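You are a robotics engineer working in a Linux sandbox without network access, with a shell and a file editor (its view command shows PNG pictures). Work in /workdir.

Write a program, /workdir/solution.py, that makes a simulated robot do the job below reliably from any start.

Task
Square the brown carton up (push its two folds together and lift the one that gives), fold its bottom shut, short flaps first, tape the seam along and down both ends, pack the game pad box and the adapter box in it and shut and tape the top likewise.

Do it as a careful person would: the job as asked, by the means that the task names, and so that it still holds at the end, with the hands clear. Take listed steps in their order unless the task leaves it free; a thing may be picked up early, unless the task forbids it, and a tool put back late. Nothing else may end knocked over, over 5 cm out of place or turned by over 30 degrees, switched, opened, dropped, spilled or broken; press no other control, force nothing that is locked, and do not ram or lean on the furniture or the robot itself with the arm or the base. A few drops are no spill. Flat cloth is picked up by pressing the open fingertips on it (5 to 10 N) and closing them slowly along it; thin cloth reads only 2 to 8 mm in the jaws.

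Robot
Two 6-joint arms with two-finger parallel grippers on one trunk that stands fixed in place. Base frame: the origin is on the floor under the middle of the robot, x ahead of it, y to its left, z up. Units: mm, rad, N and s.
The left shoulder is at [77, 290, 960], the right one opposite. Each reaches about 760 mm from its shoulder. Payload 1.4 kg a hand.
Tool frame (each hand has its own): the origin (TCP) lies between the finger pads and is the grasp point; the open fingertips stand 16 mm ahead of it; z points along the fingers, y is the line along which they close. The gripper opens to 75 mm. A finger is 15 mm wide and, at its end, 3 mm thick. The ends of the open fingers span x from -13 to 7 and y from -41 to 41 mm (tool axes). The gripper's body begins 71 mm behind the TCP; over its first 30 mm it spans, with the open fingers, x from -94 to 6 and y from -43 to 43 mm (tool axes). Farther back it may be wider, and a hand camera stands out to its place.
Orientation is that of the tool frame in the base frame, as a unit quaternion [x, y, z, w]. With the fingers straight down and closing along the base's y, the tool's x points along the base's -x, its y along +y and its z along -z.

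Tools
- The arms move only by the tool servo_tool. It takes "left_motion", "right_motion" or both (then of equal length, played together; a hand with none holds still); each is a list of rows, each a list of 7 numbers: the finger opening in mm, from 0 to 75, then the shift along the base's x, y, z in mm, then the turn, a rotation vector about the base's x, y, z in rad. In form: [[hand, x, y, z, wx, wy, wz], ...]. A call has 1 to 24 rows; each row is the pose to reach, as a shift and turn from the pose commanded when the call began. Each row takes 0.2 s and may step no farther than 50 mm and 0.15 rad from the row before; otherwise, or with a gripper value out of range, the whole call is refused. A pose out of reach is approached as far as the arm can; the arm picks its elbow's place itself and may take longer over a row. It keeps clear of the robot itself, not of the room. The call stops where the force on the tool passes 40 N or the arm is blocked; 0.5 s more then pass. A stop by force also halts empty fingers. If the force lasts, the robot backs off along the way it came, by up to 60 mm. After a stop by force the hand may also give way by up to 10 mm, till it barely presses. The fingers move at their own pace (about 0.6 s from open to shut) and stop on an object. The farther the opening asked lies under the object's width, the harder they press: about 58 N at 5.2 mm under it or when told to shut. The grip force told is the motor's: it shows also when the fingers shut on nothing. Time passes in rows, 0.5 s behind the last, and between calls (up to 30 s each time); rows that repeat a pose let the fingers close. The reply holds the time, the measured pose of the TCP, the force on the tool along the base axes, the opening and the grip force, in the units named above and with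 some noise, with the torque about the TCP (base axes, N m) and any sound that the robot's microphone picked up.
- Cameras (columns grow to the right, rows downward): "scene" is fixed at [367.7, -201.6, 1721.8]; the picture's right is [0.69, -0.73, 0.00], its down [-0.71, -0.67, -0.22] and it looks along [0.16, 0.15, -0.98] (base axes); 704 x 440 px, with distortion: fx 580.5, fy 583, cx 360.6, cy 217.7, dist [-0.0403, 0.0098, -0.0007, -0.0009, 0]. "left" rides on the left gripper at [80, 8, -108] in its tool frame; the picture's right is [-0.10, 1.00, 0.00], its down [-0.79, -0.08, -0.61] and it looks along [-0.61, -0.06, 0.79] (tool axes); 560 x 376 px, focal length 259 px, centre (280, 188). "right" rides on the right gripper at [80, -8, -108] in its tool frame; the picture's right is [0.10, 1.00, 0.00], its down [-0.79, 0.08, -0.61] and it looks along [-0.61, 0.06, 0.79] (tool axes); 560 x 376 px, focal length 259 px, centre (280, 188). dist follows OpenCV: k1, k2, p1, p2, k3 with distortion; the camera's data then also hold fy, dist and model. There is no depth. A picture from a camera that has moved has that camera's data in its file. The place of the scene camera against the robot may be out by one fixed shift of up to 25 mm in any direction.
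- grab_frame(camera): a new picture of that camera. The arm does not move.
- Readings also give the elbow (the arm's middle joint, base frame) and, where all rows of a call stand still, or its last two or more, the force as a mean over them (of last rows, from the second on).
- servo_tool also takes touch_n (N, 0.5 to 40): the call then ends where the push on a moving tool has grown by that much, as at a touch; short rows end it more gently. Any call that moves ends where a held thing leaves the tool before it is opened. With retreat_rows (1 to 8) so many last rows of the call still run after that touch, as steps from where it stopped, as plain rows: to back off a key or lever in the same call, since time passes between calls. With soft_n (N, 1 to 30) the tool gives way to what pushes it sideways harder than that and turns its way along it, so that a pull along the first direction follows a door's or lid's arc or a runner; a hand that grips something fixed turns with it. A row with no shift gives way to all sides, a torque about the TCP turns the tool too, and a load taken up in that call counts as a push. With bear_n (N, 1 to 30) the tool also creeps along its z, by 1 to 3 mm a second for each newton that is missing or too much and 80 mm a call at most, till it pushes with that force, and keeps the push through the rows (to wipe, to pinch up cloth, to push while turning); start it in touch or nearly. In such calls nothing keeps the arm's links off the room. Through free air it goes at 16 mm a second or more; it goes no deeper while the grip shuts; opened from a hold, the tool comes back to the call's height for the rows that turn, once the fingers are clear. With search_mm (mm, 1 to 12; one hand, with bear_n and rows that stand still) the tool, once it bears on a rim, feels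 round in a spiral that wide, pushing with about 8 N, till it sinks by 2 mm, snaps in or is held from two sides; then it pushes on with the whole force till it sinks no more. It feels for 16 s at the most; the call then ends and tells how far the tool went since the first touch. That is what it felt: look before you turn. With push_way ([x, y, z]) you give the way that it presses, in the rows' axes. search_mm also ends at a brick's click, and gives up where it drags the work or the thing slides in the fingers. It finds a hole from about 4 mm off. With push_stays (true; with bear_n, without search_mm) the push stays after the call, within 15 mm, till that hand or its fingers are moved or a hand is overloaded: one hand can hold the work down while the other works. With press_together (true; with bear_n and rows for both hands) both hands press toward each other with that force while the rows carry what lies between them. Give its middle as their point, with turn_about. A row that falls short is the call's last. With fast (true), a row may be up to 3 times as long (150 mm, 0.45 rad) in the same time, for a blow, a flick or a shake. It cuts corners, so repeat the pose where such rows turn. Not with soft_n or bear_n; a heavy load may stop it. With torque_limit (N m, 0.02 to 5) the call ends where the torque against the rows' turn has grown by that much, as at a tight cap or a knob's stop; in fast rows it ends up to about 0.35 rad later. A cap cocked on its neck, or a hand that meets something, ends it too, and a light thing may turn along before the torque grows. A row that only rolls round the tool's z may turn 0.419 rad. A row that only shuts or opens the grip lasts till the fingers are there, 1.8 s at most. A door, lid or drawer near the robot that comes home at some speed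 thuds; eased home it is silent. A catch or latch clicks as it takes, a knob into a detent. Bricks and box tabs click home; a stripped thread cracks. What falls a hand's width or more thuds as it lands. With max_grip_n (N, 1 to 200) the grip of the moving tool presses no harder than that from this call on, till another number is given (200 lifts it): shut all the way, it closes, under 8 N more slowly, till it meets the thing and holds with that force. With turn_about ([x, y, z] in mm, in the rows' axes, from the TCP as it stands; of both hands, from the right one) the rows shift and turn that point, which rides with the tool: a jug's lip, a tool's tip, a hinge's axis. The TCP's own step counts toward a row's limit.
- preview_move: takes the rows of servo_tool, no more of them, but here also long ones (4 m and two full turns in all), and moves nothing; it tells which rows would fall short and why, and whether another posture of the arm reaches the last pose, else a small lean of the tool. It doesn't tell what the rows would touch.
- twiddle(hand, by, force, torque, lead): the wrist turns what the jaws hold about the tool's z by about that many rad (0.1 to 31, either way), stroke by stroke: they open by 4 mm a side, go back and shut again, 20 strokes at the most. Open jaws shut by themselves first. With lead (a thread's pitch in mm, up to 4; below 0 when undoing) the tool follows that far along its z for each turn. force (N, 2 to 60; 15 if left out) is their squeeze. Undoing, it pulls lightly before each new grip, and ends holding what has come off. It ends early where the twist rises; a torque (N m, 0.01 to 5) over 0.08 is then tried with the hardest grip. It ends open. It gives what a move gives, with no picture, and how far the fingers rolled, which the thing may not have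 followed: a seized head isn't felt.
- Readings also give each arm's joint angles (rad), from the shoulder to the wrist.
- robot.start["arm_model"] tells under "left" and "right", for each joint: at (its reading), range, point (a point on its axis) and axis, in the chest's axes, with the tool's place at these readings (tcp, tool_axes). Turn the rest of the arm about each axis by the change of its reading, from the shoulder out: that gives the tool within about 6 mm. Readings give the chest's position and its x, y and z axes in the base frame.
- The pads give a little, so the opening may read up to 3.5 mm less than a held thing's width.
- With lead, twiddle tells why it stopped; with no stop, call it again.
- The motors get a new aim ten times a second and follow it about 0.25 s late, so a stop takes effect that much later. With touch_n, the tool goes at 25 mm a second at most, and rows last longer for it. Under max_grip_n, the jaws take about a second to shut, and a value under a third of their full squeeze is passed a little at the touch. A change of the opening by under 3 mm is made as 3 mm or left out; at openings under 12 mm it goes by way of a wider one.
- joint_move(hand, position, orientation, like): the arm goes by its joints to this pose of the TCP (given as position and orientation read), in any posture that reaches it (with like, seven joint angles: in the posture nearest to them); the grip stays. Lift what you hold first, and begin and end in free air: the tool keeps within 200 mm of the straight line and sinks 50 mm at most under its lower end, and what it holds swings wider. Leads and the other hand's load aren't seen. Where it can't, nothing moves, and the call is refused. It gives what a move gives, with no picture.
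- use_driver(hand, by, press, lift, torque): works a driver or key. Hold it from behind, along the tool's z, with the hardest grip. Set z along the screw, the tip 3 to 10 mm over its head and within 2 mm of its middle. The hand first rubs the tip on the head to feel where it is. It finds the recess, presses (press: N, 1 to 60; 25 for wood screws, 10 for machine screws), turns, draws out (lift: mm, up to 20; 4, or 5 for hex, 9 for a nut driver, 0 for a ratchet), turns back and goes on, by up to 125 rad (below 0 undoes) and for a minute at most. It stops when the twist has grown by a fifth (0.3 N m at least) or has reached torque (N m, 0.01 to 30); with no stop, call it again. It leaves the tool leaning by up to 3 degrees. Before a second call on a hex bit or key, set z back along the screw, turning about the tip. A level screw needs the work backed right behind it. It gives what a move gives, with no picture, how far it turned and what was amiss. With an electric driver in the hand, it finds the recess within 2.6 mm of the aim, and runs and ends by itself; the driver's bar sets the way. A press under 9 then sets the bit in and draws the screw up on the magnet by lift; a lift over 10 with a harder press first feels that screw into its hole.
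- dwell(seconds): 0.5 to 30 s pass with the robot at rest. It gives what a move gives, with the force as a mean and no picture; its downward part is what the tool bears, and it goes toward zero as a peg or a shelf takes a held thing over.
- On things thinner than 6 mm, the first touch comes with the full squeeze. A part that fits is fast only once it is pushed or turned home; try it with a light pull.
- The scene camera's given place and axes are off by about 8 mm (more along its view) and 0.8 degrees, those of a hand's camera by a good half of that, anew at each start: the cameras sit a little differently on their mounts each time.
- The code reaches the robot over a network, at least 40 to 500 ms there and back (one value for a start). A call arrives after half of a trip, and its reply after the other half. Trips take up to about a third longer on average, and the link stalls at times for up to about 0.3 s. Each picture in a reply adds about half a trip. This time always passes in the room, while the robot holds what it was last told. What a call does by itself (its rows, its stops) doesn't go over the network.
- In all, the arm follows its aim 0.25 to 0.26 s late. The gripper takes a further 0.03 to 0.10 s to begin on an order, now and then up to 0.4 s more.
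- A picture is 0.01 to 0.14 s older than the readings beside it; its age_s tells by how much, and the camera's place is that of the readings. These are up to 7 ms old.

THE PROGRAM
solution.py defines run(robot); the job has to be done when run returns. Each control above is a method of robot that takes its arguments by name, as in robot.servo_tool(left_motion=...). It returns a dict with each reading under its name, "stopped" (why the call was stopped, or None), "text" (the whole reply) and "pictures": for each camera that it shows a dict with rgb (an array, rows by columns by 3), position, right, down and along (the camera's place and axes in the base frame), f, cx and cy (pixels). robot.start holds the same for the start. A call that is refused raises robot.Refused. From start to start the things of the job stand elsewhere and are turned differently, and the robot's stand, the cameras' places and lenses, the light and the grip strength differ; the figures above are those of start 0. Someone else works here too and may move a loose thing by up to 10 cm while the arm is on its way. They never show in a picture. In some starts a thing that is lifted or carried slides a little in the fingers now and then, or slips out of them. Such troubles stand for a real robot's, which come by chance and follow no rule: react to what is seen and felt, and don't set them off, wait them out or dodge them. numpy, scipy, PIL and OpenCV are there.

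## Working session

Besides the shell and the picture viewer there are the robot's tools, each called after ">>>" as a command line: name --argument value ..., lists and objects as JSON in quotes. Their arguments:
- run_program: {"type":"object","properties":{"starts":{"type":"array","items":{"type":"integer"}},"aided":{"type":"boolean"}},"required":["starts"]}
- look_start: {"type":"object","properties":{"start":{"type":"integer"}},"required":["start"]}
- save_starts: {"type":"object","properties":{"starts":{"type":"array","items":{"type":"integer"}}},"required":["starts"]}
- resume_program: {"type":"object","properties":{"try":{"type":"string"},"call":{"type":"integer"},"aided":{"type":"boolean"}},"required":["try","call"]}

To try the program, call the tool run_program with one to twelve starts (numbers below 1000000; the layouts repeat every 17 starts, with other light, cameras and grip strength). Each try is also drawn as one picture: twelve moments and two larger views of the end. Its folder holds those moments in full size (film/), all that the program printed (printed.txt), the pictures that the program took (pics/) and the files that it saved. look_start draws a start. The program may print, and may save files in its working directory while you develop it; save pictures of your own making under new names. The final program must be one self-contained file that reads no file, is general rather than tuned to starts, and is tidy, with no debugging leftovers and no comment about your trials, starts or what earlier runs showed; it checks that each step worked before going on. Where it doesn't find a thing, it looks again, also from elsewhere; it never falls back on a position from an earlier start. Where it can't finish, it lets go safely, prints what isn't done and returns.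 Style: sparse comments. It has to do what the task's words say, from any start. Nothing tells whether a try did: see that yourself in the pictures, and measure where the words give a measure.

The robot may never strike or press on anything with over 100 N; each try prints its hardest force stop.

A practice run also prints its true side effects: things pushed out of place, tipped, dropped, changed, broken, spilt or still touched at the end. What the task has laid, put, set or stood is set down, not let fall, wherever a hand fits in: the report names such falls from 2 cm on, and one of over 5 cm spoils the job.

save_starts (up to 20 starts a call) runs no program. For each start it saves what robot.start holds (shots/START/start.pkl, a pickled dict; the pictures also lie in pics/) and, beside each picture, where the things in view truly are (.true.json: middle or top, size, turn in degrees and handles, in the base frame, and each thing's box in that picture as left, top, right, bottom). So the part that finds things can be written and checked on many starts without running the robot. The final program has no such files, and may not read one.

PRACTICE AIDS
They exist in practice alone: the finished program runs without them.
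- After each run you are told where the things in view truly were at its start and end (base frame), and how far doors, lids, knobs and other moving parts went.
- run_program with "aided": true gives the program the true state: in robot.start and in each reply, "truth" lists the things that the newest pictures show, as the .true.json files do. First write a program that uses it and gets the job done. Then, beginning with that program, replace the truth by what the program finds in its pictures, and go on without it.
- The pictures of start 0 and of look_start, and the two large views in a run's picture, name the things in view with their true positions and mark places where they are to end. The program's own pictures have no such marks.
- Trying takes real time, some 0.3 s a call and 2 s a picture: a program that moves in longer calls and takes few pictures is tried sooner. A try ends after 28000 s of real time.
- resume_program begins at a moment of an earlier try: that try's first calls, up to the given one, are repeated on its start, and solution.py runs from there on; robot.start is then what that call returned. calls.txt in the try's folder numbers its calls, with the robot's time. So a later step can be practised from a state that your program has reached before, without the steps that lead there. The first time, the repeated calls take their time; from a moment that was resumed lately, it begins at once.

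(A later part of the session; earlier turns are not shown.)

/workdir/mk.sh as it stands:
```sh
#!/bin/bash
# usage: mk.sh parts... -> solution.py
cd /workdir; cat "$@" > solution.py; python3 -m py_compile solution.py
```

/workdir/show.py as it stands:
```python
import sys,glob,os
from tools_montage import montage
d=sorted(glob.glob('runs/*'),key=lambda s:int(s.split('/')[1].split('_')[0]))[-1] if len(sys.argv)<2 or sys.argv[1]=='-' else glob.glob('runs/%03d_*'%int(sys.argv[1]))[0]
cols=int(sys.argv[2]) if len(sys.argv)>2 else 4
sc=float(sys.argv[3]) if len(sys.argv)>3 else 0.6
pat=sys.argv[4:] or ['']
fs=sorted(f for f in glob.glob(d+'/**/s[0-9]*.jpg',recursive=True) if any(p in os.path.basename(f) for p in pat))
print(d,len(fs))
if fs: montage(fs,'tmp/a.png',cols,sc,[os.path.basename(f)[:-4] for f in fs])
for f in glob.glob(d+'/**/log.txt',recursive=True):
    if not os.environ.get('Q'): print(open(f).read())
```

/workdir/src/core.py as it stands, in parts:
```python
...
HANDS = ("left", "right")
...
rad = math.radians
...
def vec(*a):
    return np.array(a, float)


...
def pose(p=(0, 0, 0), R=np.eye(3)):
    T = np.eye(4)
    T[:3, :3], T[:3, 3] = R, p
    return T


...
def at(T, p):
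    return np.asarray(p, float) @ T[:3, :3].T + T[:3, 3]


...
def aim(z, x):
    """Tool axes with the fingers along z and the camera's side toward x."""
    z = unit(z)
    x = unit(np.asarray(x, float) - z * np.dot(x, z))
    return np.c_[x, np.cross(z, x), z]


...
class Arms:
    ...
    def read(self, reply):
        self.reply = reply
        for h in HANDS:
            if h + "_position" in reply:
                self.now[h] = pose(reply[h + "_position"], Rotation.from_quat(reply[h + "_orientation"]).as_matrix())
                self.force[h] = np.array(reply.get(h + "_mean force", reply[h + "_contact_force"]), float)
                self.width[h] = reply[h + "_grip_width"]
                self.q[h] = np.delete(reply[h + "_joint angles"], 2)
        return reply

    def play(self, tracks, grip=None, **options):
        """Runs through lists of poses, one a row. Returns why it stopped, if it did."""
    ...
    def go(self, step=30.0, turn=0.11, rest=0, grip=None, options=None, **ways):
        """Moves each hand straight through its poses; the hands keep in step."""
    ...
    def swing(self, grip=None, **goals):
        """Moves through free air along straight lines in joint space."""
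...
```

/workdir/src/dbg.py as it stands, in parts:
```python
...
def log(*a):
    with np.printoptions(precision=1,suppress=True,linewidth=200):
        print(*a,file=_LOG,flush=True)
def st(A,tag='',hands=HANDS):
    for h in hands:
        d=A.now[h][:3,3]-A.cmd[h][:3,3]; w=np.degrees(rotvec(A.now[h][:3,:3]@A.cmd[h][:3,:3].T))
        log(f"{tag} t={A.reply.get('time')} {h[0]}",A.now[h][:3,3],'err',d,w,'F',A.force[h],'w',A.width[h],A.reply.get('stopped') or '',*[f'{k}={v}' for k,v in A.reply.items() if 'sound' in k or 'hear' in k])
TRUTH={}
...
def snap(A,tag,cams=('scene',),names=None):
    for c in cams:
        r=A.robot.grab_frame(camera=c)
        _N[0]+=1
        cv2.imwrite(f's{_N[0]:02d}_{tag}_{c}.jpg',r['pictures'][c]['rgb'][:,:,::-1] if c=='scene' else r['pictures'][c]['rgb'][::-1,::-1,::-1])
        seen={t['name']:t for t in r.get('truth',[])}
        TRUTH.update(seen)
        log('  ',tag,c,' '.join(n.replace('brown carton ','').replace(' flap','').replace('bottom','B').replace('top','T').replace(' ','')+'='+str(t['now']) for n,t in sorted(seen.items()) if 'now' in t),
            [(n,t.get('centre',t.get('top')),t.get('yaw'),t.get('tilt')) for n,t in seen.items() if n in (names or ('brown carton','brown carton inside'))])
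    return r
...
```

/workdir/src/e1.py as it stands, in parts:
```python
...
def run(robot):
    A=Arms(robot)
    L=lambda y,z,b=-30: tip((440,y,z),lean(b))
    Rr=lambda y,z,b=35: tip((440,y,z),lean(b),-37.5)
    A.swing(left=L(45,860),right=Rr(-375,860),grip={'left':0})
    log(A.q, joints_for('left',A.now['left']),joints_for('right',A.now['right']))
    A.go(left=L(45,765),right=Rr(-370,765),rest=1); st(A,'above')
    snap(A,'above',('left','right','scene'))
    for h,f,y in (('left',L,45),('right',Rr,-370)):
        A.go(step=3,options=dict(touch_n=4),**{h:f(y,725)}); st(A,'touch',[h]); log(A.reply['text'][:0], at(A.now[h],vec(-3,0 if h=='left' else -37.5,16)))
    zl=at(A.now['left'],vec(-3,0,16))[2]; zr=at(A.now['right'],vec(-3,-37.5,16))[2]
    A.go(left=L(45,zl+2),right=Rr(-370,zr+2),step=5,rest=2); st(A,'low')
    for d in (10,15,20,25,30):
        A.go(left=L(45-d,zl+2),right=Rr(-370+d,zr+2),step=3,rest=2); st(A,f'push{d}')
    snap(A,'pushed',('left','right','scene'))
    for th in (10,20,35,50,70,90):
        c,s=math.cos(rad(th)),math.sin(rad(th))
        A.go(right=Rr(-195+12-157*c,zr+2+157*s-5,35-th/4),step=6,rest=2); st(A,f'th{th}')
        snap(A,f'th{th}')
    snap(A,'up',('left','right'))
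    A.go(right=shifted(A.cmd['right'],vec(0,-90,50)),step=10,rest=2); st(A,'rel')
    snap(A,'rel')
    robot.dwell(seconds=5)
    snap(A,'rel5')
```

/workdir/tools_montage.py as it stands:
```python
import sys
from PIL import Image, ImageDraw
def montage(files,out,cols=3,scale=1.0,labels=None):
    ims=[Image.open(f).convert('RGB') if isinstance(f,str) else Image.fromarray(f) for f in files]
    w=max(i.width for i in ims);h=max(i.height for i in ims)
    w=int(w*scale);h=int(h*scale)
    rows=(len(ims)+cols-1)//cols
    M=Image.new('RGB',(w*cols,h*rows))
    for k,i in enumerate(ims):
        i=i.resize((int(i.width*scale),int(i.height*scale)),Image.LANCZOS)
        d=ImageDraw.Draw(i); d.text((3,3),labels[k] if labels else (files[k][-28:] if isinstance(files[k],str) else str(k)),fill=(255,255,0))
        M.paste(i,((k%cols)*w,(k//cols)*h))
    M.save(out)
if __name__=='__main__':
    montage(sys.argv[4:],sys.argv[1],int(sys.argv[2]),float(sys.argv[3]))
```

```bash
cd /workdir; python3 show.py - 4 0.68
```

```text
runs/004_start15 16
{'left': array([0.4, 0.7, 1.4, 0.9, 1.1, 0.4]), 'right': array([-0.3,  0.8,  1.1,  1.4,  1. , -0.4])} (array([0.4, 0.7, 1.4, 0.9, 1.1, 0.4]), np.float64(0.6792954042030834)) (array([-0.3,  0.8,  1.1,  1.4,  1. , -0.4]), np.float64(0.1313123674083021))
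above t=3.5 l [437.5  53.5 780.8] err [0.5 0.5 1.9] [ 0.3 -0.3 -0.1] F [ 3.8 -1.4 -0.6] w 0.0 
above t=3.5 r [ 436.8 -348.8  800.9] err [-0.2 -0.3  1.3] [-0.3 -0.2 -0.1] F [-1.2  0.1  0.9] w 74.9 
   above left backB=0.0 backT=0.0 backwall=178.0 frontB=0.0 frontT=0.0 leftB=0.0 leftT=0.0 leftwall=2.0 rightB=-0.0 [('brown carton', [440.0, -85.0, 742.0], -90.0, 0), ('brown carton inside', [395.0, -85.0, 823.0], -90.0, None)]
   above right backB=0.0 backT=0.0 backwall=178.0 frontB=0.0 frontT=0.0 leftB=0.0 leftT=0.0 leftwall=2.0 rightB=-0.0 rightT=-0.0 rightwall=2.0 [('brown carton', [440.0, -85.0, 742.0], -90.0, 0), ('brown carton inside', [395.0, -85.0, 823.0], -90.0, None)]
   above scene backB=0.0 backT=0.0 backwall=178.0 frontB=0.0 frontT=0.0 leftB=0.0 leftT=0.0 leftwall=2.0 rightB=-0.0 rightT=-0.0 rightwall=2.0 [('brown carton', [440.0, -85.0, 742.0], -90.0, 0), ('brown carton inside', [395.0, -85.0, 823.0], -90.0, None)]
touch t=4.8 l [435.9  54.8 777.2] err [0. 0. 0.] [0. 0. 0.] F [ 1.6 -0.2 -0.2] w 0.0 stopped in row 2 (left hand): the force on the tool changed by as much as was asked; the commanded pose now lies on the row's line, as far along as the tool got
 [438.9  46.9 763.3]
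touch t=5.8 r [ 436.3 -349.2  800.4] err [0. 0. 0.] [0. 0. 0.] F [0.2 0.4 0.4] w 74.9 stopped in row 2 (right hand): the force on the tool changed by as much as was asked; the commanded pose now lies on the row's line, as far along as the tool got
 [ 439.3 -371.   765.9]
low t=7.0 l [436.5  52.5 778.6] err [-0.5 -0.5 -0.9] [-0.  -0.  -0.1] F [-0.7  0.8  0.3] w 0.0 
low t=7.0 r [ 437.1 -348.7  802.4] err [ 0.1 -0.2 -0.1] [-0.2  0.  -0.1] F [-0.6  0.4 -0.1] w 74.9 
push10 t=8.8 l [436.5  43.5 781.1] err [-0.5  0.5  1.6] [-0.3 -0.3 -0.1] F [-1.5  0.9  0.6] w 0.0 
push10 t=8.8 r [ 435.7 -340.3  799.7] err [-1.3 -1.8 -2.8] [-0.1  0.5  0. ] F [ 2.2 -1.1 -0.2] w 74.9 
push15 t=10.1 l [435.6  37.7 780.7] err [-1.4 -0.3  1.2] [-0.4  0.1 -0.3] F [-2.3  1.2  0.3] w 0.0 
push15 t=10.1 r [ 436.1 -334.2  800.1] err [-0.9 -0.7 -2.4] [-0.2  0.4  0.1] F [ 3.4 -2.  -1.2] w 74.9 
push20 t=11.5 l [435.4  33.2 781.4] err [-1.6  0.2  1.9] [-0.4 -0.1 -0.2] F [-2.6  1.3  0.3] w 0.0 
push20 t=11.5 r [ 435.9 -329.2  799.8] err [-1.1 -0.7 -2.7] [-0.2  0.4  0.1] F [ 2.8 -1.7 -1. ] w 74.9 
push25 t=12.9 l [436.7  28.  781.5] err [-0.3  0.   2. ] [-0.5 -0.2 -0.2] F [-3.5  1.9  0.9] w 0.0 
push25 t=12.9 r [ 436.  -324.   800.1] err [-1.  -0.5 -2.4] [-0.2  0.3  0.2] F [ 2.6 -1.9 -0.9] w 74.9 
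push30 t=14.2 l [436.8  23.  781.2] err [-0.2  0.   1.7] [-0.5 -0.2 -0.2] F [-2.8  1.3  0.8] w 0.0 
push30 t=14.2 r [ 435.8 -319.   799.8] err [-1.2 -0.5 -2.7] [-0.2  0.4  0.1] F [ 3.3 -1.7 -1. ] w 74.9 
   pushed left backB=0.0 backT=0.0 backwall=178.0 frontB=0.0 frontT=0.0 leftB=0.0 leftT=0.0 leftwall=2.0 rightB=-0.0 rightT=-0.0 rightwall=2.0 [('brown carton', [440.0, -85.0, 742.0], -90.0, 0), ('brown carton inside', [395.0, -85.0, 823.0], -90.0, None)]
   pushed right backB=0.0 backT=0.0 backwall=178.0 frontB=0.0 frontT=0.0 leftB=0.0 leftT=0.0 leftwall=2.0 rightB=-0.0 rightT=-0.0 rightwall=2.0 [('brown carton', [440.0, -85.0, 742.0], -90.0, 0), ('brown carton inside', [395.0, -85.0, 823.0], -90.0, None)]
   pushed scene backB=0.0 backT=0.0 backwall=178.0 frontB=0.0 frontT=0.0 leftB=0.0 leftT=0.0 leftwall=2.0 rightB=-0.0 rightT=-0.0 rightwall=2.0 [('brown carton', [440.0, -85.0, 742.0], -90.0, 0), ('brown carton inside', [395.0, -85.0, 823.0], -90.0, None)]
th10 t=16.3 l [436.8  22.9 781.2] err [-0.2 -0.1  1.7] [-0.5 -0.2 -0.2] F [-1.4  0.9  0.3] w 0.0 
th10 t=16.3 r [ 435.8 -314.1  820.7] err [-1.2  0.5 -3.1] [0.4 0.4 0.2] F [ 1.5 -0.9 -1.4] w 74.9 
   th10 scene backB=0.0 backT=0.0 backwall=178.0 frontB=0.0 frontT=0.0 leftB=0.0 leftT=0.0 leftwall=2.0 rightB=-0.0 rightT=-0.0 rightwall=2.0 [('brown carton', [440.0, -85.0, 742.0], -90.0, 0), ('brown carton inside', [395.0, -85.0, 823.0], -90.0, None)]
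th20 t=18.4 l [436.9  22.9 781.2] err [-0.1 -0.1  1.7] [-0.5 -0.2 -0.2] F [-1.4  0.6  0.6] w 0.0 
th20 t=18.4 r [ 436.7 -305.1  847.1] err [-0.3  1.  -2.1] [ 0.3 -0.3  0.2] F [ 1.7 -0.5 -0.8] w 74.9 
   th20 scene backB=0.0 backT=0.0 backwall=178.0 frontB=0.0 frontT=0.0 leftB=0.0 leftT=0.0 leftwall=2.0 rightB=-0.0 rightT=-0.0 rightwall=2.0 [('brown carton', [440.0, -85.0, 742.0], -90.0, 0), ('brown carton inside', [395.0, -85.0, 823.0], -90.0, None)]
th35 t=20.8 l [436.9  22.9 781.2] err [-0.1 -0.1  1.7] [-0.5 -0.2 -0.2] F [-1.3  0.7  0.2] w 0.0 
th35 t=20.8 r [ 436.6 -283.9  881.4] err [-0.4  1.2 -2.5] [0.5 0.2 0.3] F [ 2.3 -0.5 -1.2] w 74.9 
   th35 scene backB=0.0 backT=0.0 backwall=178.0 frontB=0.0 frontT=0.0 leftB=0.0 leftT=0.0 leftwall=2.0 rightB=-0.0 rightT=-0.0 rightwall=2.0 [('brown carton', [440.0, -85.0, 742.0], -90.0, 0), ('brown carton inside', [395.0, -85.0, 823.0], -90.0, None)]
th50 t=23.3 l [436.9  22.8 781.2] err [-0.1 -0.2  1.7] [-0.5 -0.2 -0.2] F [-1.8  0.7  0.2] w 0.0 
th50 t=23.3 r [ 437.8 -255.2  909.2] err [ 0.8  0.2 -3.1] [-0.   0.1  0.1] F [ 2.  -0.3 -1.2] w 74.9 
   th50 scene backB=0.0 backT=0.0 backwall=178.0 frontB=0.0 frontT=0.0 leftB=0.0 leftT=0.0 leftwall=2.0 rightB=-0.0 rightT=-0.0 rightwall=2.0 [('brown carton', [440.0, -85.0, 742.0], -90.0, 0), ('brown carton inside', [395.0, -85.0, 823.0], -90.0, None)]
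th70 t=26.4 l [436.9  22.8 781.2] err [-0.1 -0.2  1.7] [-0.5 -0.2 -0.2] F [-1.4  0.9  0.5] w 0.0 
th70 t=26.4 r [ 438.  -204.9  934.6] err [ 1.   0.8 -2.4] [-0.   0.2  0.3] F [ 1.4 -0.5 -0.5] w 74.9 
   th70 scene backB=0.0 backT=0.0 backwall=178.0 frontB=0.0 frontT=0.0 leftB=0.0 leftT=0.0 leftwall=2.0 rightB=-0.0 rightT=-0.0 rightwall=2.0 [('brown carton', [440.0, -85.0, 742.0], -90.0, 0), ('brown carton inside', [395.0, -85.0, 823.0], -90.0, None)]
th90 t=29.5 l [437.   22.7 781.2] err [ 0.  -0.3  1.7] [-0.5 -0.2 -0.2] F [-1.4  0.7  0.3] w 0.0 
th90 t=29.5 r [ 436.7 -150.6  945. ] err [-0.3 -0.7  1.3] [ 0.4 -0.1  0.2] F [-1.6 -0.9 -0.5] w 74.9 
   th90 scene backB=0.0 backT=0.0 backwall=178.0 frontB=0.0 frontT=0.0 leftB=0.0 leftT=0.0 leftwall=2.0 rightB=-0.0 rightT=-0.0 rightwall=2.0 [('brown carton', [440.0, -85.0, 742.0], -90.0, 0), ('brown carton inside', [395.0, -85.0, 823.0], -90.0, None)]
   up left backB=0.0 backT=0.0 backwall=178.0 frontB=0.0 frontT=0.0 leftB=0.0 leftT=0.0 leftwall=2.0 rightB=-0.0 rightT=-0.0 rightwall=2.0 [('brown carton', [440.0, -85.0, 742.0], -90.0, 0), ('brown carton inside', [395.0, -85.0, 823.0], -90.0, None)]
   up right backB=0.0 backT=0.0 backwall=178.0 frontB=0.0 frontT=0.0 leftB=0.0 leftT=0.0 leftwall=2.0 [('brown carton', [440.0, -85.0, 742.0], -90.0, 0), ('brown carton inside', [395.0, -85.0, 823.0], -90.0, None)]
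rel t=33.0 l [437.   22.7 781.2] err [ 0.  -0.3  1.7] [-0.5 -0.2 -0.2] F [-1.3  0.6  0.5] w 0.0 
rel t=33.0 r [ 437.  -238.6  990.9] err [ 0.   1.3 -2.8] [-0.2 -0.1  0.1] F [3.4 0.5 0.9] w 74.9 
   rel scene backB=0.0 backT=0.0 backwall=178.0 frontB=0.0 frontT=0.0 leftB=0.0 leftT=0.0 leftwall=2.0 [('brown carton', [440.0, -85.0, 742.0], -90.0, 0), ('brown carton inside', [395.0, -85.0, 823.0], -90.0, None)]
   rel5 scene backB=0.0 backT=0.0 backwall=178.0 frontB=0.0 frontT=0.0 leftB=0.0 leftT=0.0 leftwall=2.0 [('brown carton', [440.0, -85.0, 742.0], -90.0, 0), ('brown carton inside', [395.0, -85.0, 823.0], -90.0, None)]
```

View /workdir/tmp/a.png

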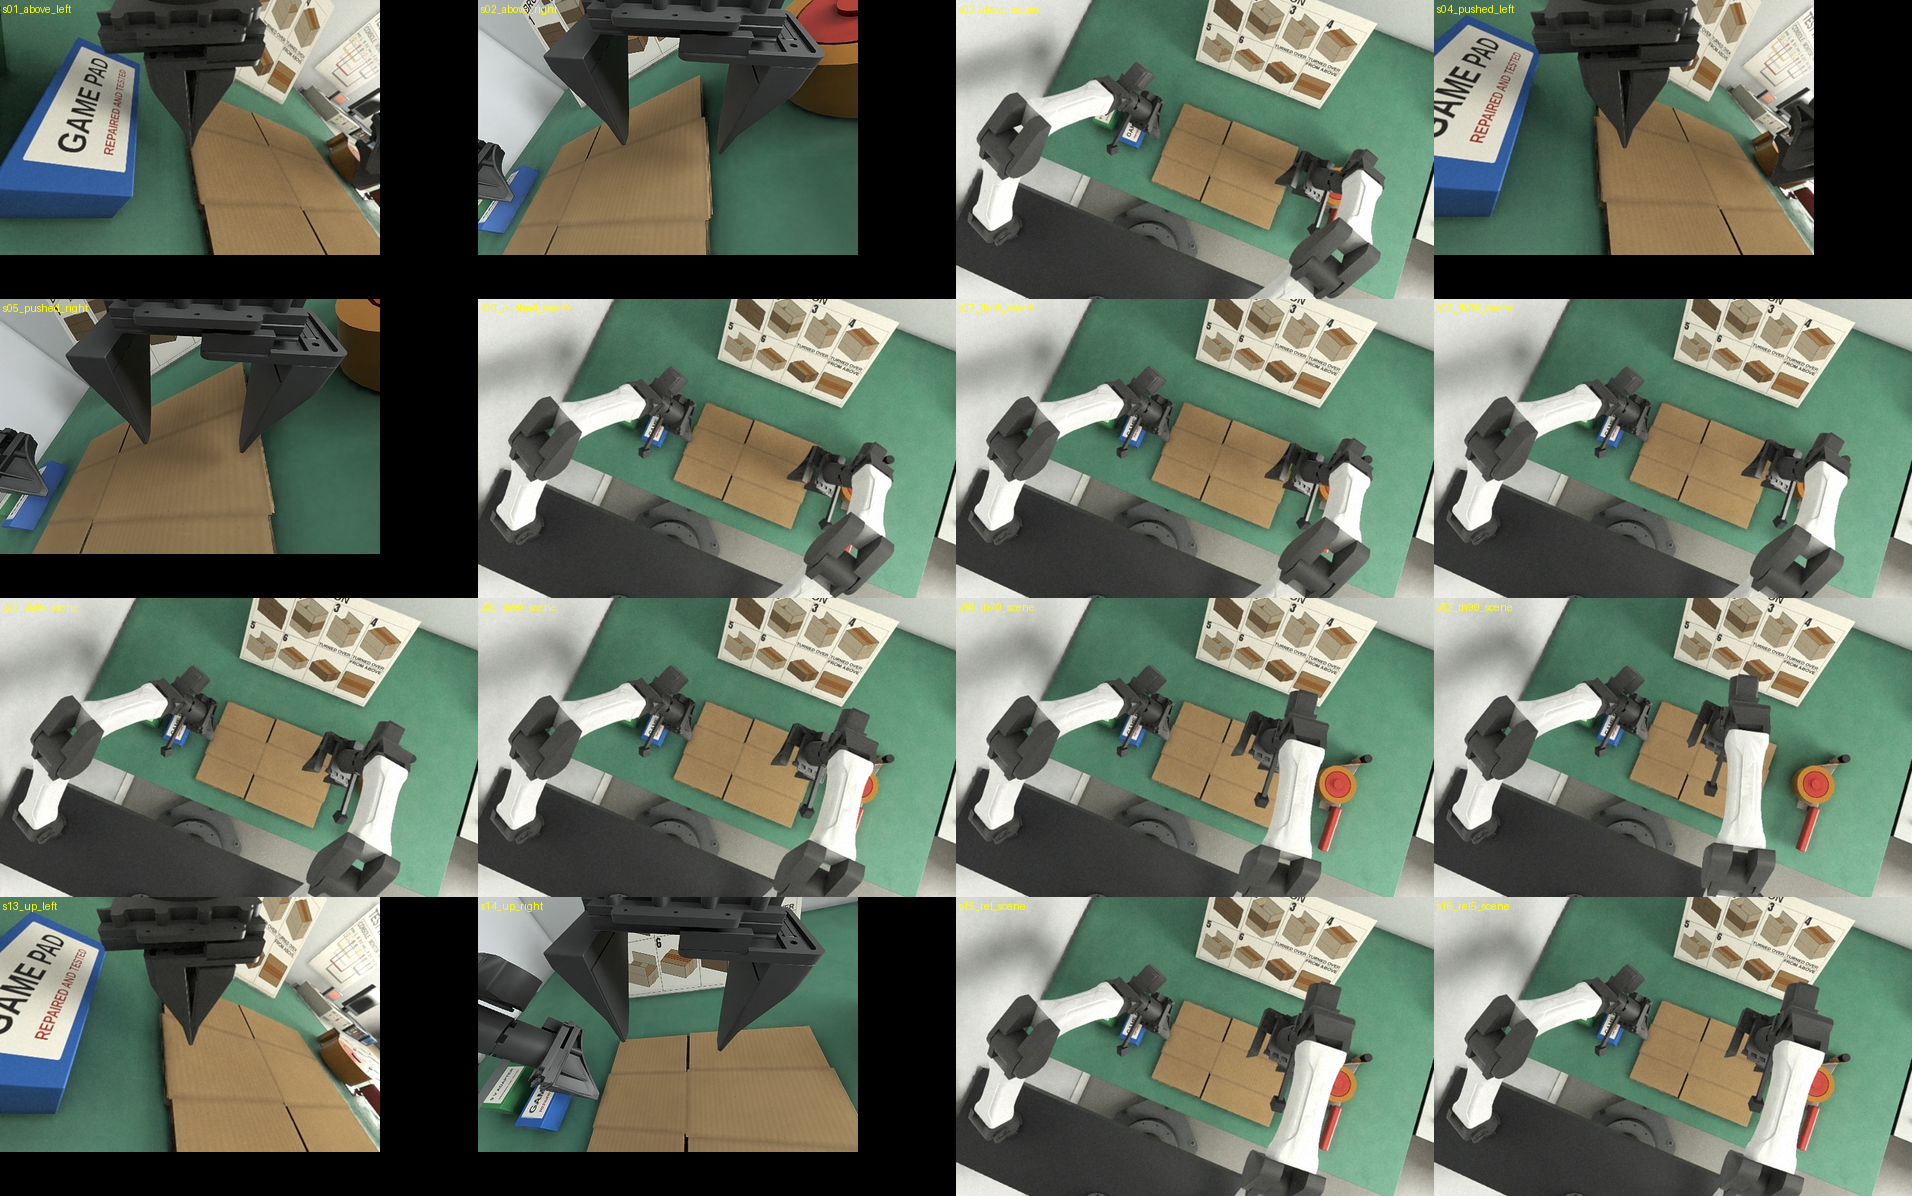

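```bash
cd /workdir && python3 - <<'E'
s=open('src/dbg.py').read()
a=s.index("        log('  ',tag,c,")
b=s.index("    return r\ndef reach")
s=s[:a]+'''        allseen.update(seen)
    sh=lambda n:n.replace('brown carton ','').replace(' flap','').replace('bottom','B').replace('top','T').replace(' ','').replace('front','f').replace('back','b').replace('left','l').replace('right','r').replace('wall','W')
    log('  ',tag,' '.join(sh(n)+'=%.0f'%t['now'] for n,t in sorted(allseen.items()) if 'now' in t and (abs(t['now'])>1.5)),
        *[f"{sh(n)[-7:]}{[round(v) for v in t.get('centre',t.get('top'))]} y{t.get('yaw')} t{t.get('tilt')}" for n,t in allseen.items() if n in (names or ('brown carton',))])
'''+s[b:]
s=s.replace("    for c in cams:\n","    allseen={}\n    for c in cams:\n")
s=s.replace("A.reply.get('stopped') or ''","(A.reply.get('stopped') or '')[:70]").replace("d,w,'F'","d,np.round(w).astype(int),'F'")
open('src/dbg.py','w').write(s)
s=open('src/e1.py').read()
a=s.index("    snap(A,'above'");b=s.index("    zl=at(")
s=s[:a]+'''    for z in (750,744,738,732,726):
        A.go(left=L(45,z),right=Rr(-370,z),step=4,rest=2); st(A,f'down{z}'); log(at(A.now['left'],vec(-3,0,16)),at(A.now['right'],vec(-3,-37.5,16)))
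'''+s[b:]
s=s.replace("zl+2","zl+3").replace("zr+2","zr+3").replace("st(A,f'th{th}')","st(A,f'th{th}',['right'])")
open('src/e1.py','w').write(s)
E
./mk.sh src/core.py src/dbg.py src/e1.py
```

```text
(no output)
```

>>> run_program --starts '[15]' --aided true

```text
start 15: the program ran to its end; ended at 44 s after 34 calls; force stops 0; side effects: carton right is still touched; carton left is still touched; picture: runs/005_start15/film.png
truly, at the start (base frame, mm): brown carton middle [440.0, -85.0, 742.0], turned -90.0 degrees; game pad box middle [450.0, 125.0, 760.0], turned -90.0 degrees; brown carton inside top [395.0, -85.0, 823.0], turned -90.0 degrees; adapter box middle [450.0, 220.0, 765.0], turned -90.0 degrees; red tape gun middle [460.0, -494.0, 769.0], turned 0.0 degrees; brown carton right bottom flap middle [353.0, -275.0, 745.0], turned to -0.0 degrees (shut 90.0, open 0.0); brown carton back bottom flap middle [349.0, -245.0, 751.0], turned to 0.0 degrees (shut 90.0, open 0.0); brown carton left bottom flap middle [353.0, -55.0, 748.0], turned to 0.0 degrees (shut 90.0, open 0.0); brown carton left wall middle [440.0, -55.0, 748.0], turned to 2.0 degrees (shut 90.0, open 0.0); brown carton front bottom flap middle [349.0, -85.0, 742.0], turned to 0.0 degrees (shut 90.0, open 0.0); brown carton back wall middle [440.0, -245.0, 751.0], turned to 178.0 degrees (shut 90.0, open 0.0); brown carton left top flap middle [527.0, -55.0, 748.0], turned to 0.0 degrees (shut 90.0, open 0.0); brown carton front top flap middle [531.0, -85.0, 742.0], turned to 0.0 degrees (shut 90.0, open 0.0); brown carton back top flap middle [531.0, -245.0, 751.0], turned to 0.0 degrees (shut 90.0, open 0.0)
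truly, at the end (base frame, mm): brown carton middle [441.0, -65.0, 802.0], turned -90.0 degrees; game pad box middle [450.0, 125.0, 760.0], turned -90.0 degrees; brown carton inside top [396.0, -20.0, 870.0], turned -90.0 degrees; adapter box middle [450.0, 220.0, 765.0], turned -90.0 degrees; brown carton right wall middle [439.0, -222.0, 910.0], turned to 2.0 degrees (shut 90.0, open 0.0); brown carton left wall middle [441.0, -36.0, 791.0], turned to 2.0 degrees (shut 90.0, open 0.0); brown carton back wall middle [440.0, -193.0, 899.0], turned to 178.0 degrees (shut 90.0, open 0.0); brown carton right bottom flap middle [352.0, -221.0, 910.0], turned to -0.0 degrees (shut 90.0, open 0.0); brown carton right top flap middle [527.0, -222.0, 910.0], turned to -0.0 degrees (shut 90.0, open 0.0); brown carton left bottom flap middle [353.0, -36.0, 791.0], turned to 0.0 degrees (shut 90.0, open 0.0); brown carton left top flap middle [528.0, -37.0, 791.0], turned to 0.0 degrees (shut 90.0, open 0.0); brown carton back bottom flap middle [348.0, -192.0, 899.0], turned to 0.0 degrees (shut 90.0, open 0.0); brown carton back top flap middle [531.0, -194.0, 899.0], turned to 0.0 degrees (shut 90.0, open 0.0); brown carton front bottom flap middle [349.0, -64.0, 802.0], turned to 0.0 degrees (shut 90.0, open 0.0); brown carton front top flap middle [532.0, -66.0, 802.0], turned to -0.0 degrees (shut 90.0, open 0.0); red tape gun middle [459.0, -500.0, 769.0], turned -3.0 degrees
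truly, parts that move: brown carton right bottom flap turns from 90 (shut) to 0 (open) degrees: -0 at the start, -0 to -0 on the way, -0 at the end; brown carton back bottom flap turns from 90 (shut) to 0 (open) degrees: 0 at the start, 0 to 0 on the way, 0 at the end; brown carton left bottom flap turns from 90 (shut) to 0 (open) degrees: 0 at the start, 0 to 0 on the way, 0 at the end; brown carton left wall turns from 90 (shut) to 0 (open) degrees: 2 at the start, 2 to 2 on the way, 2 at the end; brown carton front bottom flap turns from 90 (shut) to 0 (open) degrees: 0 at the start, 0 to 0 on the way, 0 at the end; brown carton back wall turns from 90 (shut) to 0 (open) degrees: 178 at the start, 178 to 178 on the way, 178 at the end; brown carton left top flap turns from 90 (shut) to 0 (open) degrees: 0 at the start, 0 to 0 on the way, 0 at the end; brown carton front top flap turns from 90 (shut) to 0 (open) degrees: 0 at the start, 0 to 0 on the way, -0 at the end
```

```bash
cd /workdir; python3 show.py - 4 0.68
```

```text
runs/005_start15 13
{'left': array([0.4, 0.7, 1.4, 0.9, 1.1, 0.4]), 'right': array([-0.3,  0.8,  1.1,  1.4,  1. , -0.4])} (array([0.4, 0.7, 1.4, 0.9, 1.1, 0.4]), np.float64(0.6823682687385846)) (array([-0.3,  0.8,  1.1,  1.4,  1. , -0.4]), np.float64(0.1309635773142237))
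above t=3.4 l [438.2  54.  780.7] err [1.2 1.  1.8] [0 0 0] F [ 1.4 -1.   0.3] w 0.0 
above t=3.4 r [ 437.3 -348.7  800.8] err [ 0.3 -0.2  1.2] [0 0 0] F [ 1.2 -1.   0.5] w 74.9 
down750 t=5.1 l [438.1  53.5 766.7] err [1.1 0.5 2.8] [0 0 0] F [0.1 0.1 1.3] w 0.0 
down750 t=5.1 r [ 437.4 -349.2  787.2] err [ 0.4 -0.7  2.6] [0 0 0] F [-0.3  0.1  0.7] w 74.9 
[441.2  45.5 752.8] [ 440.5 -370.9  752.7]
down744 t=6.5 l [437.8  53.5 760.2] err [0.8 0.5 2.3] [0 0 0] F [-1.1  0.3  1.1] w 0.0 
down744 t=6.5 r [ 437.4 -349.6  784.9] err [ 0.4 -1.1  6.3] [0 0 0] F [-1.6  0.6  2.5] w 74.9 
[440.8  45.6 746.3] [ 440.5 -371.3  750.4]
down738 t=7.9 l [438.4  53.4 754.3] err [1.4 0.4 2.4] [0 0 0] F [0.  0.4 1. ] w 0.0 
down738 t=7.9 r [ 438.4 -348.4  783.5] err [ 1.4  0.1 10.9] [0 0 0] F [-1.5  0.8  4.5] w 74.9 
[441.5  45.4 740.4] [ 441.7 -370.   748.9]
down732 t=9.2 l [437.6  53.2 749.4] err [0.6 0.2 3.5] [0 0 0] F [-0.3  0.2  1.3] w 0.0 
down732 t=9.2 r [ 439.2 -346.2  780.3] err [ 2.2  2.3 13.7] [ 1 -1  0] F [-3.   2.2  4.2] w 74.9 
[440.7  45.2 735.5] [ 442.5 -367.4  745.5]
down726 t=10.6 l [437.7  53.3 749.1] err [0.7 0.3 9.2] [0 0 0] F [-2.   1.5  4.3] w 0.0 
down726 t=10.6 r [ 440.8 -346.1  776.2] err [ 3.8  2.4 15.6] [ 1 -1  0] F [-1.8  1.6  6.5] w 74.5 
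[440.7  45.2 735.3] [ 444.4 -367.2  741.4]
low t=12.4 l [436.6  53.3 750.1] err [-0.4  0.3 -2. ] [0 0 0] F [ 1.9 -0.2 -1.6] w 0.0 
low t=12.4 r [ 438.  -345.3  778.6] err [ 1.   3.2 -0.4] [1 0 0] F [ 0.9 -0.4 -1.3] w 74.9 
push10 t=14.1 l [437.1  43.3 753.9] err [0.1 0.3 1.8] [0 0 0] F [-2.2  0.9  0.1] w 0.0 
push10 t=14.1 r [ 436.7 -338.   777. ] err [-0.3  0.5 -2. ] [1 0 0] F [ 2.1 -1.2 -0.8] w 74.9 
push15 t=15.5 l [437.1  38.3 754.9] err [0.1 0.3 2.8] [0 0 0] F [-1.3  0.7  0.7] w 0.0 
push15 t=15.5 r [ 435.9 -332.9  777.2] err [-1.1  0.6 -1.8] [0 0 0] F [ 3.  -2.1 -1.6] w 74.9 
push20 t=16.9 l [437.2  33.3 755.3] err [0.2 0.3 3.2] [0 0 0] F [-2.6  1.1  1. ] w 0.0 
push20 t=16.9 r [ 436.9 -329.1  776.9] err [-0.1 -0.6 -2.1] [0 0 0] F [ 1.4 -1.3 -0.4] w 74.9 
push25 t=18.2 l [437.5  32.  755.6] err [0.5 4.  3.5] [0 0 0] F [-1.6  2.4  1.9] w 0.0 
push25 t=18.2 r [ 438.  -328.1  775.9] err [ 1.  -4.6 -3.1] [0 0 0] F [ 2.3 -2.6 -1. ] w 74.9 
push30 t=19.6 l [437.6  31.6 755.6] err [0.6 8.6 3.5] [1 1 0] F [-3.   4.4  3.2] w 0.0 
push30 t=19.6 r [ 438.  -327.   775.6] err [ 1.  -8.5 -3.4] [-1  0  0] F [ 2.8 -3.9 -0.3] w 74.9 
   pushed bW=178 lW=2 rW=2 ncarton[441, -84, 742] y-90.0 t0
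th10 t=21.7 r [ 438.6 -324.7  793.9] err [  1.6 -10.1  -6.4] [-2 -1  0] F [ 1.1 -3.  -1.3] w 74.9 
   th10 bW=178 lW=2 rW=2 ncarton[441, -84, 747] y-90.0 t3
th20 t=23.7 r [ 439.  -320.2  819.3] err [  2.  -14.1  -6.4] [-3 -1  0] F [ 2.5 -4.2 -1.6] w 74.9 
   th20 bW=178 lW=2 rW=2 ncarton[441, -83, 755] y-90.0 t7
th35 t=26.2 r [ 440.5 -309.7  853.2] err [  3.5 -24.6  -7.2] [-5 -1  0] F [-0.5 -5.2 -0.9] w 74.9 
   th35 bW=178 lW=2 rW=2 ncarton[441, -81, 766] y-89.0 t13
th50 t=28.7 r [ 443.  -295.4  882.9] err [  6.  -40.   -5.9] [-8 -2  0] F [-0.3 -9.   0.8] w 74.9 
   th50 bW=178 lW=2 rW=2 ncarton[442, -78, 776] y-89.0 t18
th70 t=31.7 r [ 445.  -270.9  914. ] err [  8.  -65.2   0.5] [-13  -3   0] F [ -1.6 -12.6   3.7] w 74.9 
   th70 bW=178 lW=2 rW=2 ncarton[442, -69, 787] y-89.0 t24
th90 t=34.8 r [ 442.6 -241.7  936.6] err [  5.6 -91.8  16.5] [-19  -3   0] F [ -1.1 -17.1   7.7] w 75.2 
   th90 bW=178 lW=2 rW=2 ncarton[442, -55, 796] y-89.0 t30
   up bW=178 lW=2 rW=2 ncarton[442, -55, 796] y-89.0 t30
rel t=38.2 l [438.4  34.3 756.2] err [ 1.4 11.3  4.1] [2 0 0] F [-1.3  3.4  2.4] w 0.0 
rel t=38.2 r [ 437.2 -250.4  969.9] err [  0.2 -10.5  -0.2] [-3  0  0] F [-3.1 -1.6 -0.5] w 74.9 
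   rel bW=178 lW=2 rW=2 ncarton[441, -65, 802] y-90.0 t34
   rel5 bW=178 lW=2 rW=2 ncarton[441, -65, 802] y-90.0 t34
```

View /workdir/tmp/a.png

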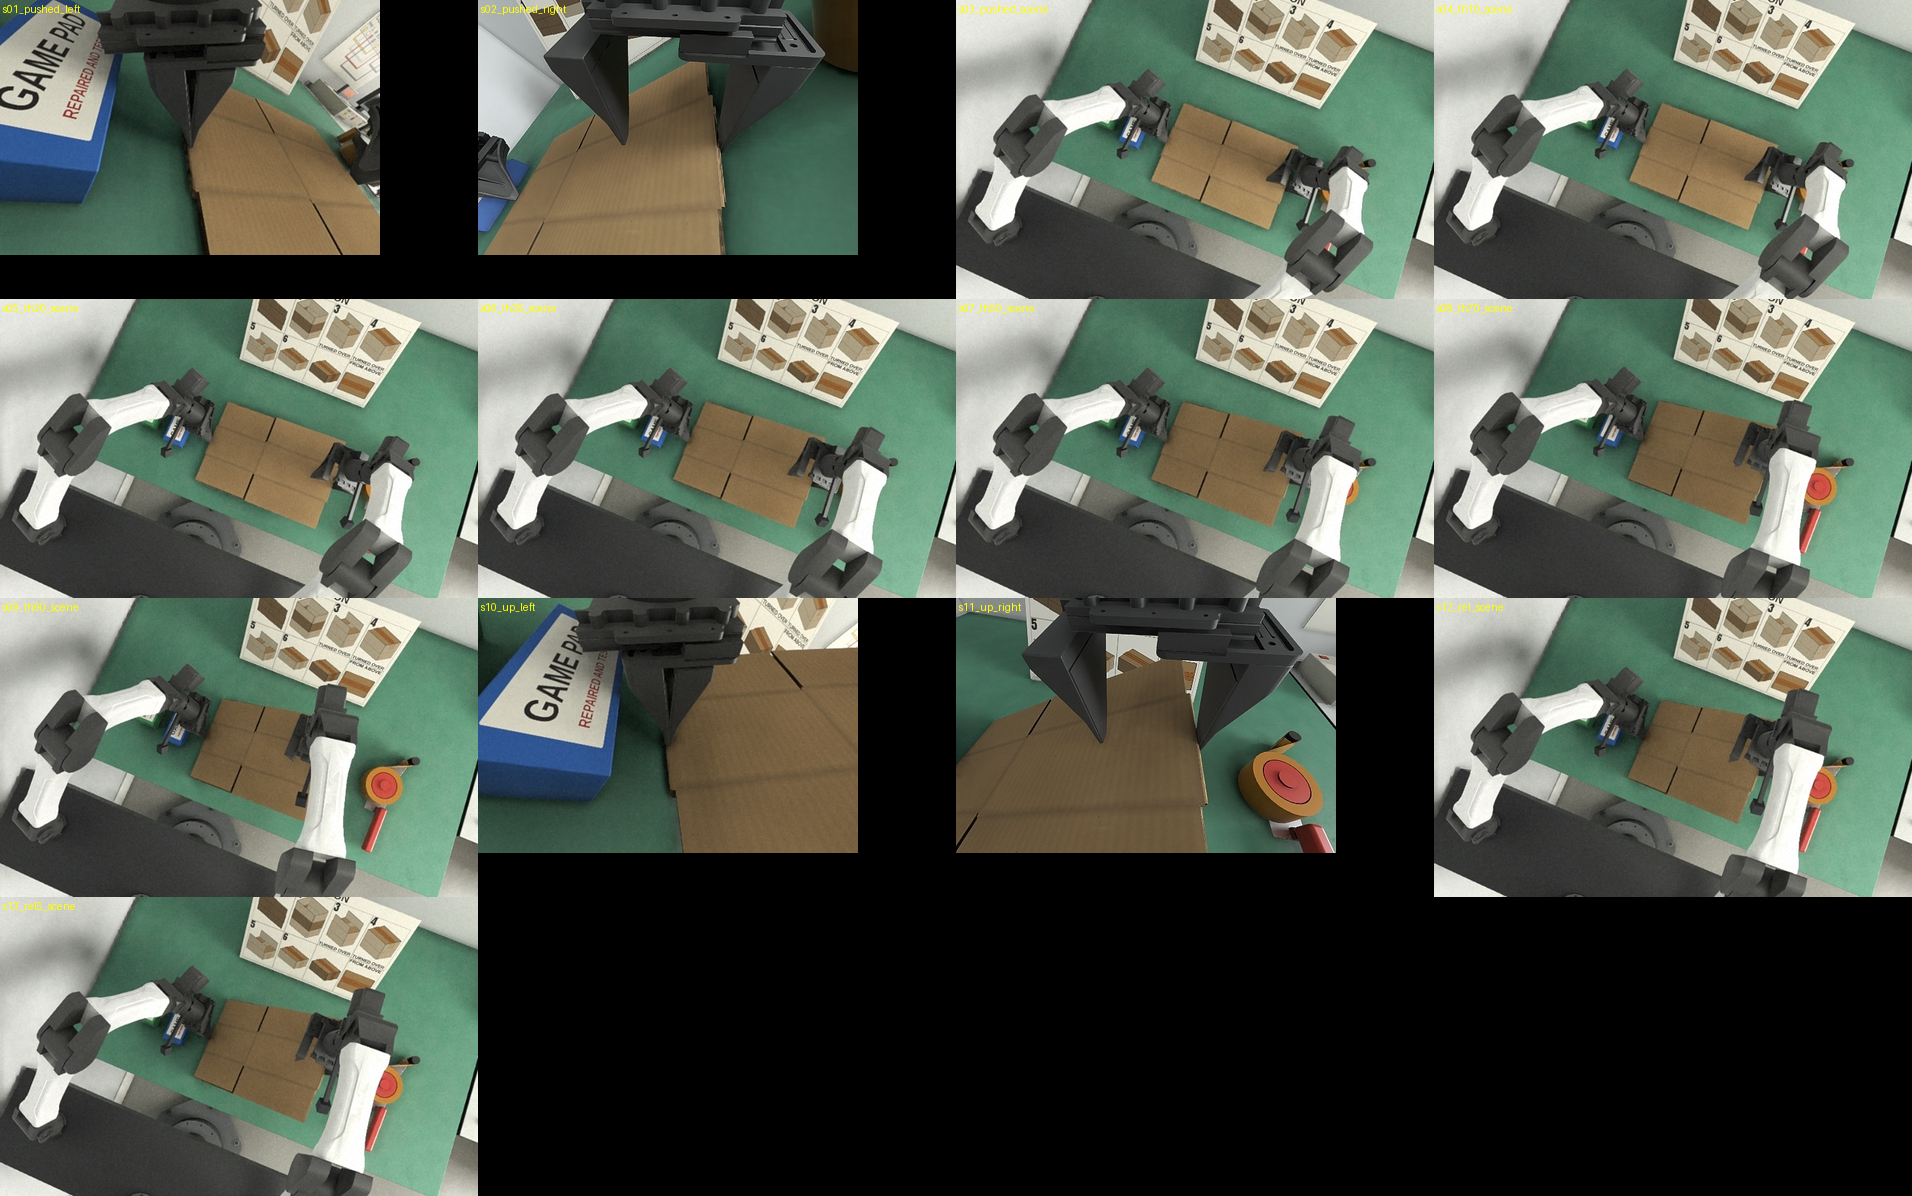

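```bash
cd /workdir && cat >> src/dbg.py <<'E'
REC=[]
_play=Arms.play
def _rec_play(self,*a,**k):
    r=_play(self,*a,**k)
    REC.append(dict(cmd=dict(self.cmd),now=dict(self.now),q=dict(self.q),reply={k:v for k,v in self.reply.items() if k not in('pictures','truth')}))
    pickle.dump(REC,open('rec.pkl','wb'))
    extra=[l for l in self.reply['text'].split('\n') if not l.startswith(('time','left_','right_','chest','left joints','right joints','stopped'))]
    if extra: log('   TEXT',extra)
    return r
Arms.play=_rec_play
E
cat > src/e1.py <<'E'

def tip(p,R,y=0.0,z=16.0):
    return pose(np.asarray(p,float)-R@vec(-3,y,z),R)
def lean(b):  # fingers down, leaning so that they point toward +y by b degrees
    return aim((0,math.sin(rad(b)),-math.cos(rad(b))),-X)
def run(robot):
    A=Arms(robot)
    L=lambda y,z,b=-35: tip((440,y,z),lean(b))
    Rr=lambda y,z,b=35: tip((440,y,z),lean(b))
    A.swing(left=L(45,860),right=Rr(-375,860),grip={'left':0,'right':0})
    A.go(left=L(45,755),right=Rr(-370,755),rest=1)
    A.go(left=L(45,724),right=Rr(-370,724),step=5,rest=2); st(A,'down')
    zl=at(A.now['left'],vec(-3,0,16))[2]; zr=at(A.now['right'],vec(-3,0,16))[2]
    log(zl,zr)
    A.go(left=L(45,zl+0),right=Rr(-370,zr+0),step=5,rest=2)
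    A.go(left=L(20,zl+0),right=Rr(-350,zr+0),step=3,rest=2); st(A,'contact')
    snap(A,'c',('left','right'))
    for f in (10,20,25,30,30):
        A.play({h:[A.cmd[h]]*12 for h in HANDS},bear_n=f,press_together=True); st(A,f'press{f}')
        log(at(A.now['left'],vec(-3,0,16)),at(A.now['right'],vec(-3,0,16)))
        snap(A,f'p{f}',('right',))
    snap(A,'end',('left','scene'))
E
./mk.sh src/core.py src/dbg.py src/e1.py
```

```text
(no output)
```

>>> run_program --starts '[15]' --aided true

```text
start 15: the program ran to its end; ended at 26 s after 19 calls; force stops 0; side effects: carton right is still touched; carton back is still touched; picture: runs/006_start15/film.png
truly, at the start (base frame, mm): brown carton middle [440.0, -85.0, 742.0], turned -90.0 degrees; game pad box middle [450.0, 125.0, 760.0], turned -90.0 degrees; brown carton inside top [395.0, -85.0, 823.0], turned -90.0 degrees; adapter box middle [450.0, 220.0, 765.0], turned -90.0 degrees; red tape gun middle [460.0, -494.0, 769.0], turned 0.0 degrees; brown carton right bottom flap middle [353.0, -275.0, 745.0], turned to -0.0 degrees (shut 90.0, open 0.0); brown carton back bottom flap middle [349.0, -245.0, 751.0], turned to 0.0 degrees (shut 90.0, open 0.0); brown carton left bottom flap middle [353.0, -55.0, 748.0], turned to 0.0 degrees (shut 90.0, open 0.0); brown carton left wall middle [440.0, -55.0, 748.0], turned to 2.0 degrees (shut 90.0, open 0.0); brown carton front bottom flap middle [349.0, -85.0, 742.0], turned to 0.0 degrees (shut 90.0, open 0.0); brown carton back wall middle [440.0, -245.0, 751.0], turned to 178.0 degrees (shut 90.0, open 0.0); brown carton left top flap middle [527.0, -55.0, 748.0], turned to 0.0 degrees (shut 90.0, open 0.0); brown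 carton front top flap middle [531.0, -85.0, 742.0], turned to 0.0 degrees (shut 90.0, open 0.0); brown carton back top flap middle [531.0, -245.0, 751.0], turned to 0.0 degrees (shut 90.0, open 0.0)
truly, at the end (base frame, mm): game pad box middle [461.0, 339.0, 760.0], turned -92.0 degrees; adapter box middle [457.0, 395.0, 765.0], turned -92.0 degrees; brown carton right wall middle [444.0, 11.0, 742.0], turned to 2.0 degrees (shut 90.0, open 0.0); brown carton back wall middle [445.0, 41.0, 749.0], turned to 178.0 degrees (shut 90.0, open 0.0); brown carton right bottom flap middle [357.0, 15.0, 742.0], turned to 0.0 degrees (shut 90.0, open 0.0); brown carton right top flap middle [532.0, 8.0, 742.0], turned to 0.0 degrees (shut 90.0, open 0.0); brown carton back bottom flap middle [354.0, 45.0, 749.0], turned to 0.0 degrees (shut 90.0, open 0.0); brown carton back top flap middle [537.0, 38.0, 749.0], turned to 0.0 degrees (shut 90.0, open 0.0); brown carton front bottom flap middle [360.0, 205.0, 746.0], turned to 0.0 degrees (shut 90.0, open 0.0); brown carton front top flap middle [542.0, 198.0, 746.0], turned to 0.0 degrees (shut 90.0, open 0.0); brown carton left wall middle [452.0, 231.0, 753.0], turned to 2.0 degrees (shut 90.0, open 0.0); brown carton left bottom flap middle [365.0, 234.0, 753.0], turned to 0.0 degrees (shut 90.0, open 0.0); brown carton left top flap middle [540.0, 228.0, 753.0], turned to 0.0 degrees (shut 90.0, open 0.0); leaflet middle [810.0, -165.0, 873.0], turned -90.0 degrees; red tape gun middle [460.0, -493.0, 769.0], turned 0.0 degrees
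truly, parts that move: brown carton right bottom flap turns from 90 (shut) to 0 (open) degrees: -0 at the start, -0 to -0 on the way, 0 at the end; brown carton back bottom flap turns from 90 (shut) to 0 (open) degrees: 0 at the start, 0 to 0 on the way, 0 at the end; brown carton left bottom flap turns from 90 (shut) to 0 (open) degrees: 0 at the start, 0 to 0 on the way, 0 at the end; brown carton left wall turns from 90 (shut) to 0 (open) degrees: 2 at the start, 2 to 2 on the way, 2 at the end; brown carton front bottom flap turns from 90 (shut) to 0 (open) degrees: 0 at the start, 0 to 0 on the way, 0 at the end; brown carton back wall turns from 90 (shut) to 0 (open) degrees: 178 at the start, 178 to 178 on the way, 178 at the end; brown carton left top flap turns from 90 (shut) to 0 (open) degrees: 0 at the start, 0 to 0 on the way, 0 at the end; brown carton front top flap turns from 90 (shut) to 0 (open) degrees: 0 at the start, 0 to 0 on the way, 0 at the end
```

```bash
cd /workdir; python3 show.py - 5 0.55
```

```text
runs/006_start15 9
down t=5.7 l [442.5  49.6 751.4] err [ 5.5 -4.6 14.3] [-1 -1  0] F [-1.2  0.5  3.9] w 0.0 
down t=5.7 r [ 437.9 -372.8  759.2] err [ 0.9  6.4 22.1] [2 0 0] F [-4.   2.6  7.6] w 0.0 
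738.5468328386468 746.3443454555281
contact t=10.5 l [437.6  32.5 754.5] err [0.6 3.3 2.8] [0 0 0] F [-2.7  1.8  1.3] w 0.0 
contact t=10.5 r [ 438.2 -363.1  760.7] err [ 1.2 -3.9  1.2] [0 0 0] F [ 2.5 -3.2  0.9] w 0.0 
   c bW=178 lW=2 rW=2 ncarton[440, -84, 742] y-90.0 t0
press10 t=13.6 l [437.3  30.5 755.1] err [0.3 1.3 3.4] [3 2 1] F [-4.4  8.   5. ] w 0.0 
press10 t=13.6 r [ 439.4 -360.5  760.8] err [ 2.4 -1.3  1.3] [-3 -1 -1] F [ 4.  -8.6  1.3] w 0.0 
[440.1  22.1 741.4] [ 442.8 -352.2  747.2]
   p10 bW=178 lW=2 rW=2 ncarton[441, -84, 742] y-90.0 t0
press20 t=16.7 l [440.9 -47.7 762.2] err [  3.9 -76.9  10.5] [0 0 1] F [-5.9  8.8  6.1] w 0.0 
press20 t=16.7 r [ 440.1 -288.1  755.9] err [ 3.1 71.1 -3.6] [-2 -1  0] F [ 3.9 -8.7  1.1] w 0.0 
[443.9 -56.8 749. ] [ 443.4 -279.3  742.6]
   p20 bW=178 lW=2 rW=2 ncarton[442, -10, 745] y-90.0 t2
press25 t=19.9 l [ 438.4 -124.5  757.7] err [   1.4 -153.7    6. ] [0 0 0] F [-6.6  5.7  2.9] w 0.0 
press25 t=19.9 r [ 438.7 -212.9  754.3] err [  1.7 146.3  -5.2] [-2  0  0] F [ 4.5 -4.5 -0.9] w 0.0 
[ 441.4 -133.7  744.6] [ 441.8 -204.1  740.9]
   p25 bW=178 lW=2 rW=2 ncarton[444, 64, 746] y-91.0 t2
press30 t=23.0 l [ 437.5 -131.9  755.7] err [   0.5 -161.1    4. ] [0 0 0] F [-0.4  0.7  0.4] w 0.0 
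press30 t=23.0 r [ 438.8 -145.6  754.3] err [  1.8 213.6  -5.2] [-2  0 -1] F [ 1.6 -4.5  1.2] w 0.0 
[ 440.5 -141.   742.6] [ 442.  -137.   740.9]
   p30 bW=178 lW=2 rW=2 ncarton[447, 130, 746] y-92.0 t2
press30 t=26.1 l [438.7 -60.  755.1] err [  1.7 -89.2   3.4] [0 0 0] F [ 7.  -4.2 -1.5] w 0.0 
press30 t=26.1 r [440.1 -73.9 754.9] err [  3.1 285.3  -4.6] [-2  0 -1] F [-4.5 -5.9  3.6] w 0.0 
[441.7 -69.2 742. ] [443.3 -65.2 741.5]
   p30 bW=178 lW=2 rW=2 ncarton[451, 201, 746] y-92.0 t2
   end bW=178 lW=2 rW=2
```

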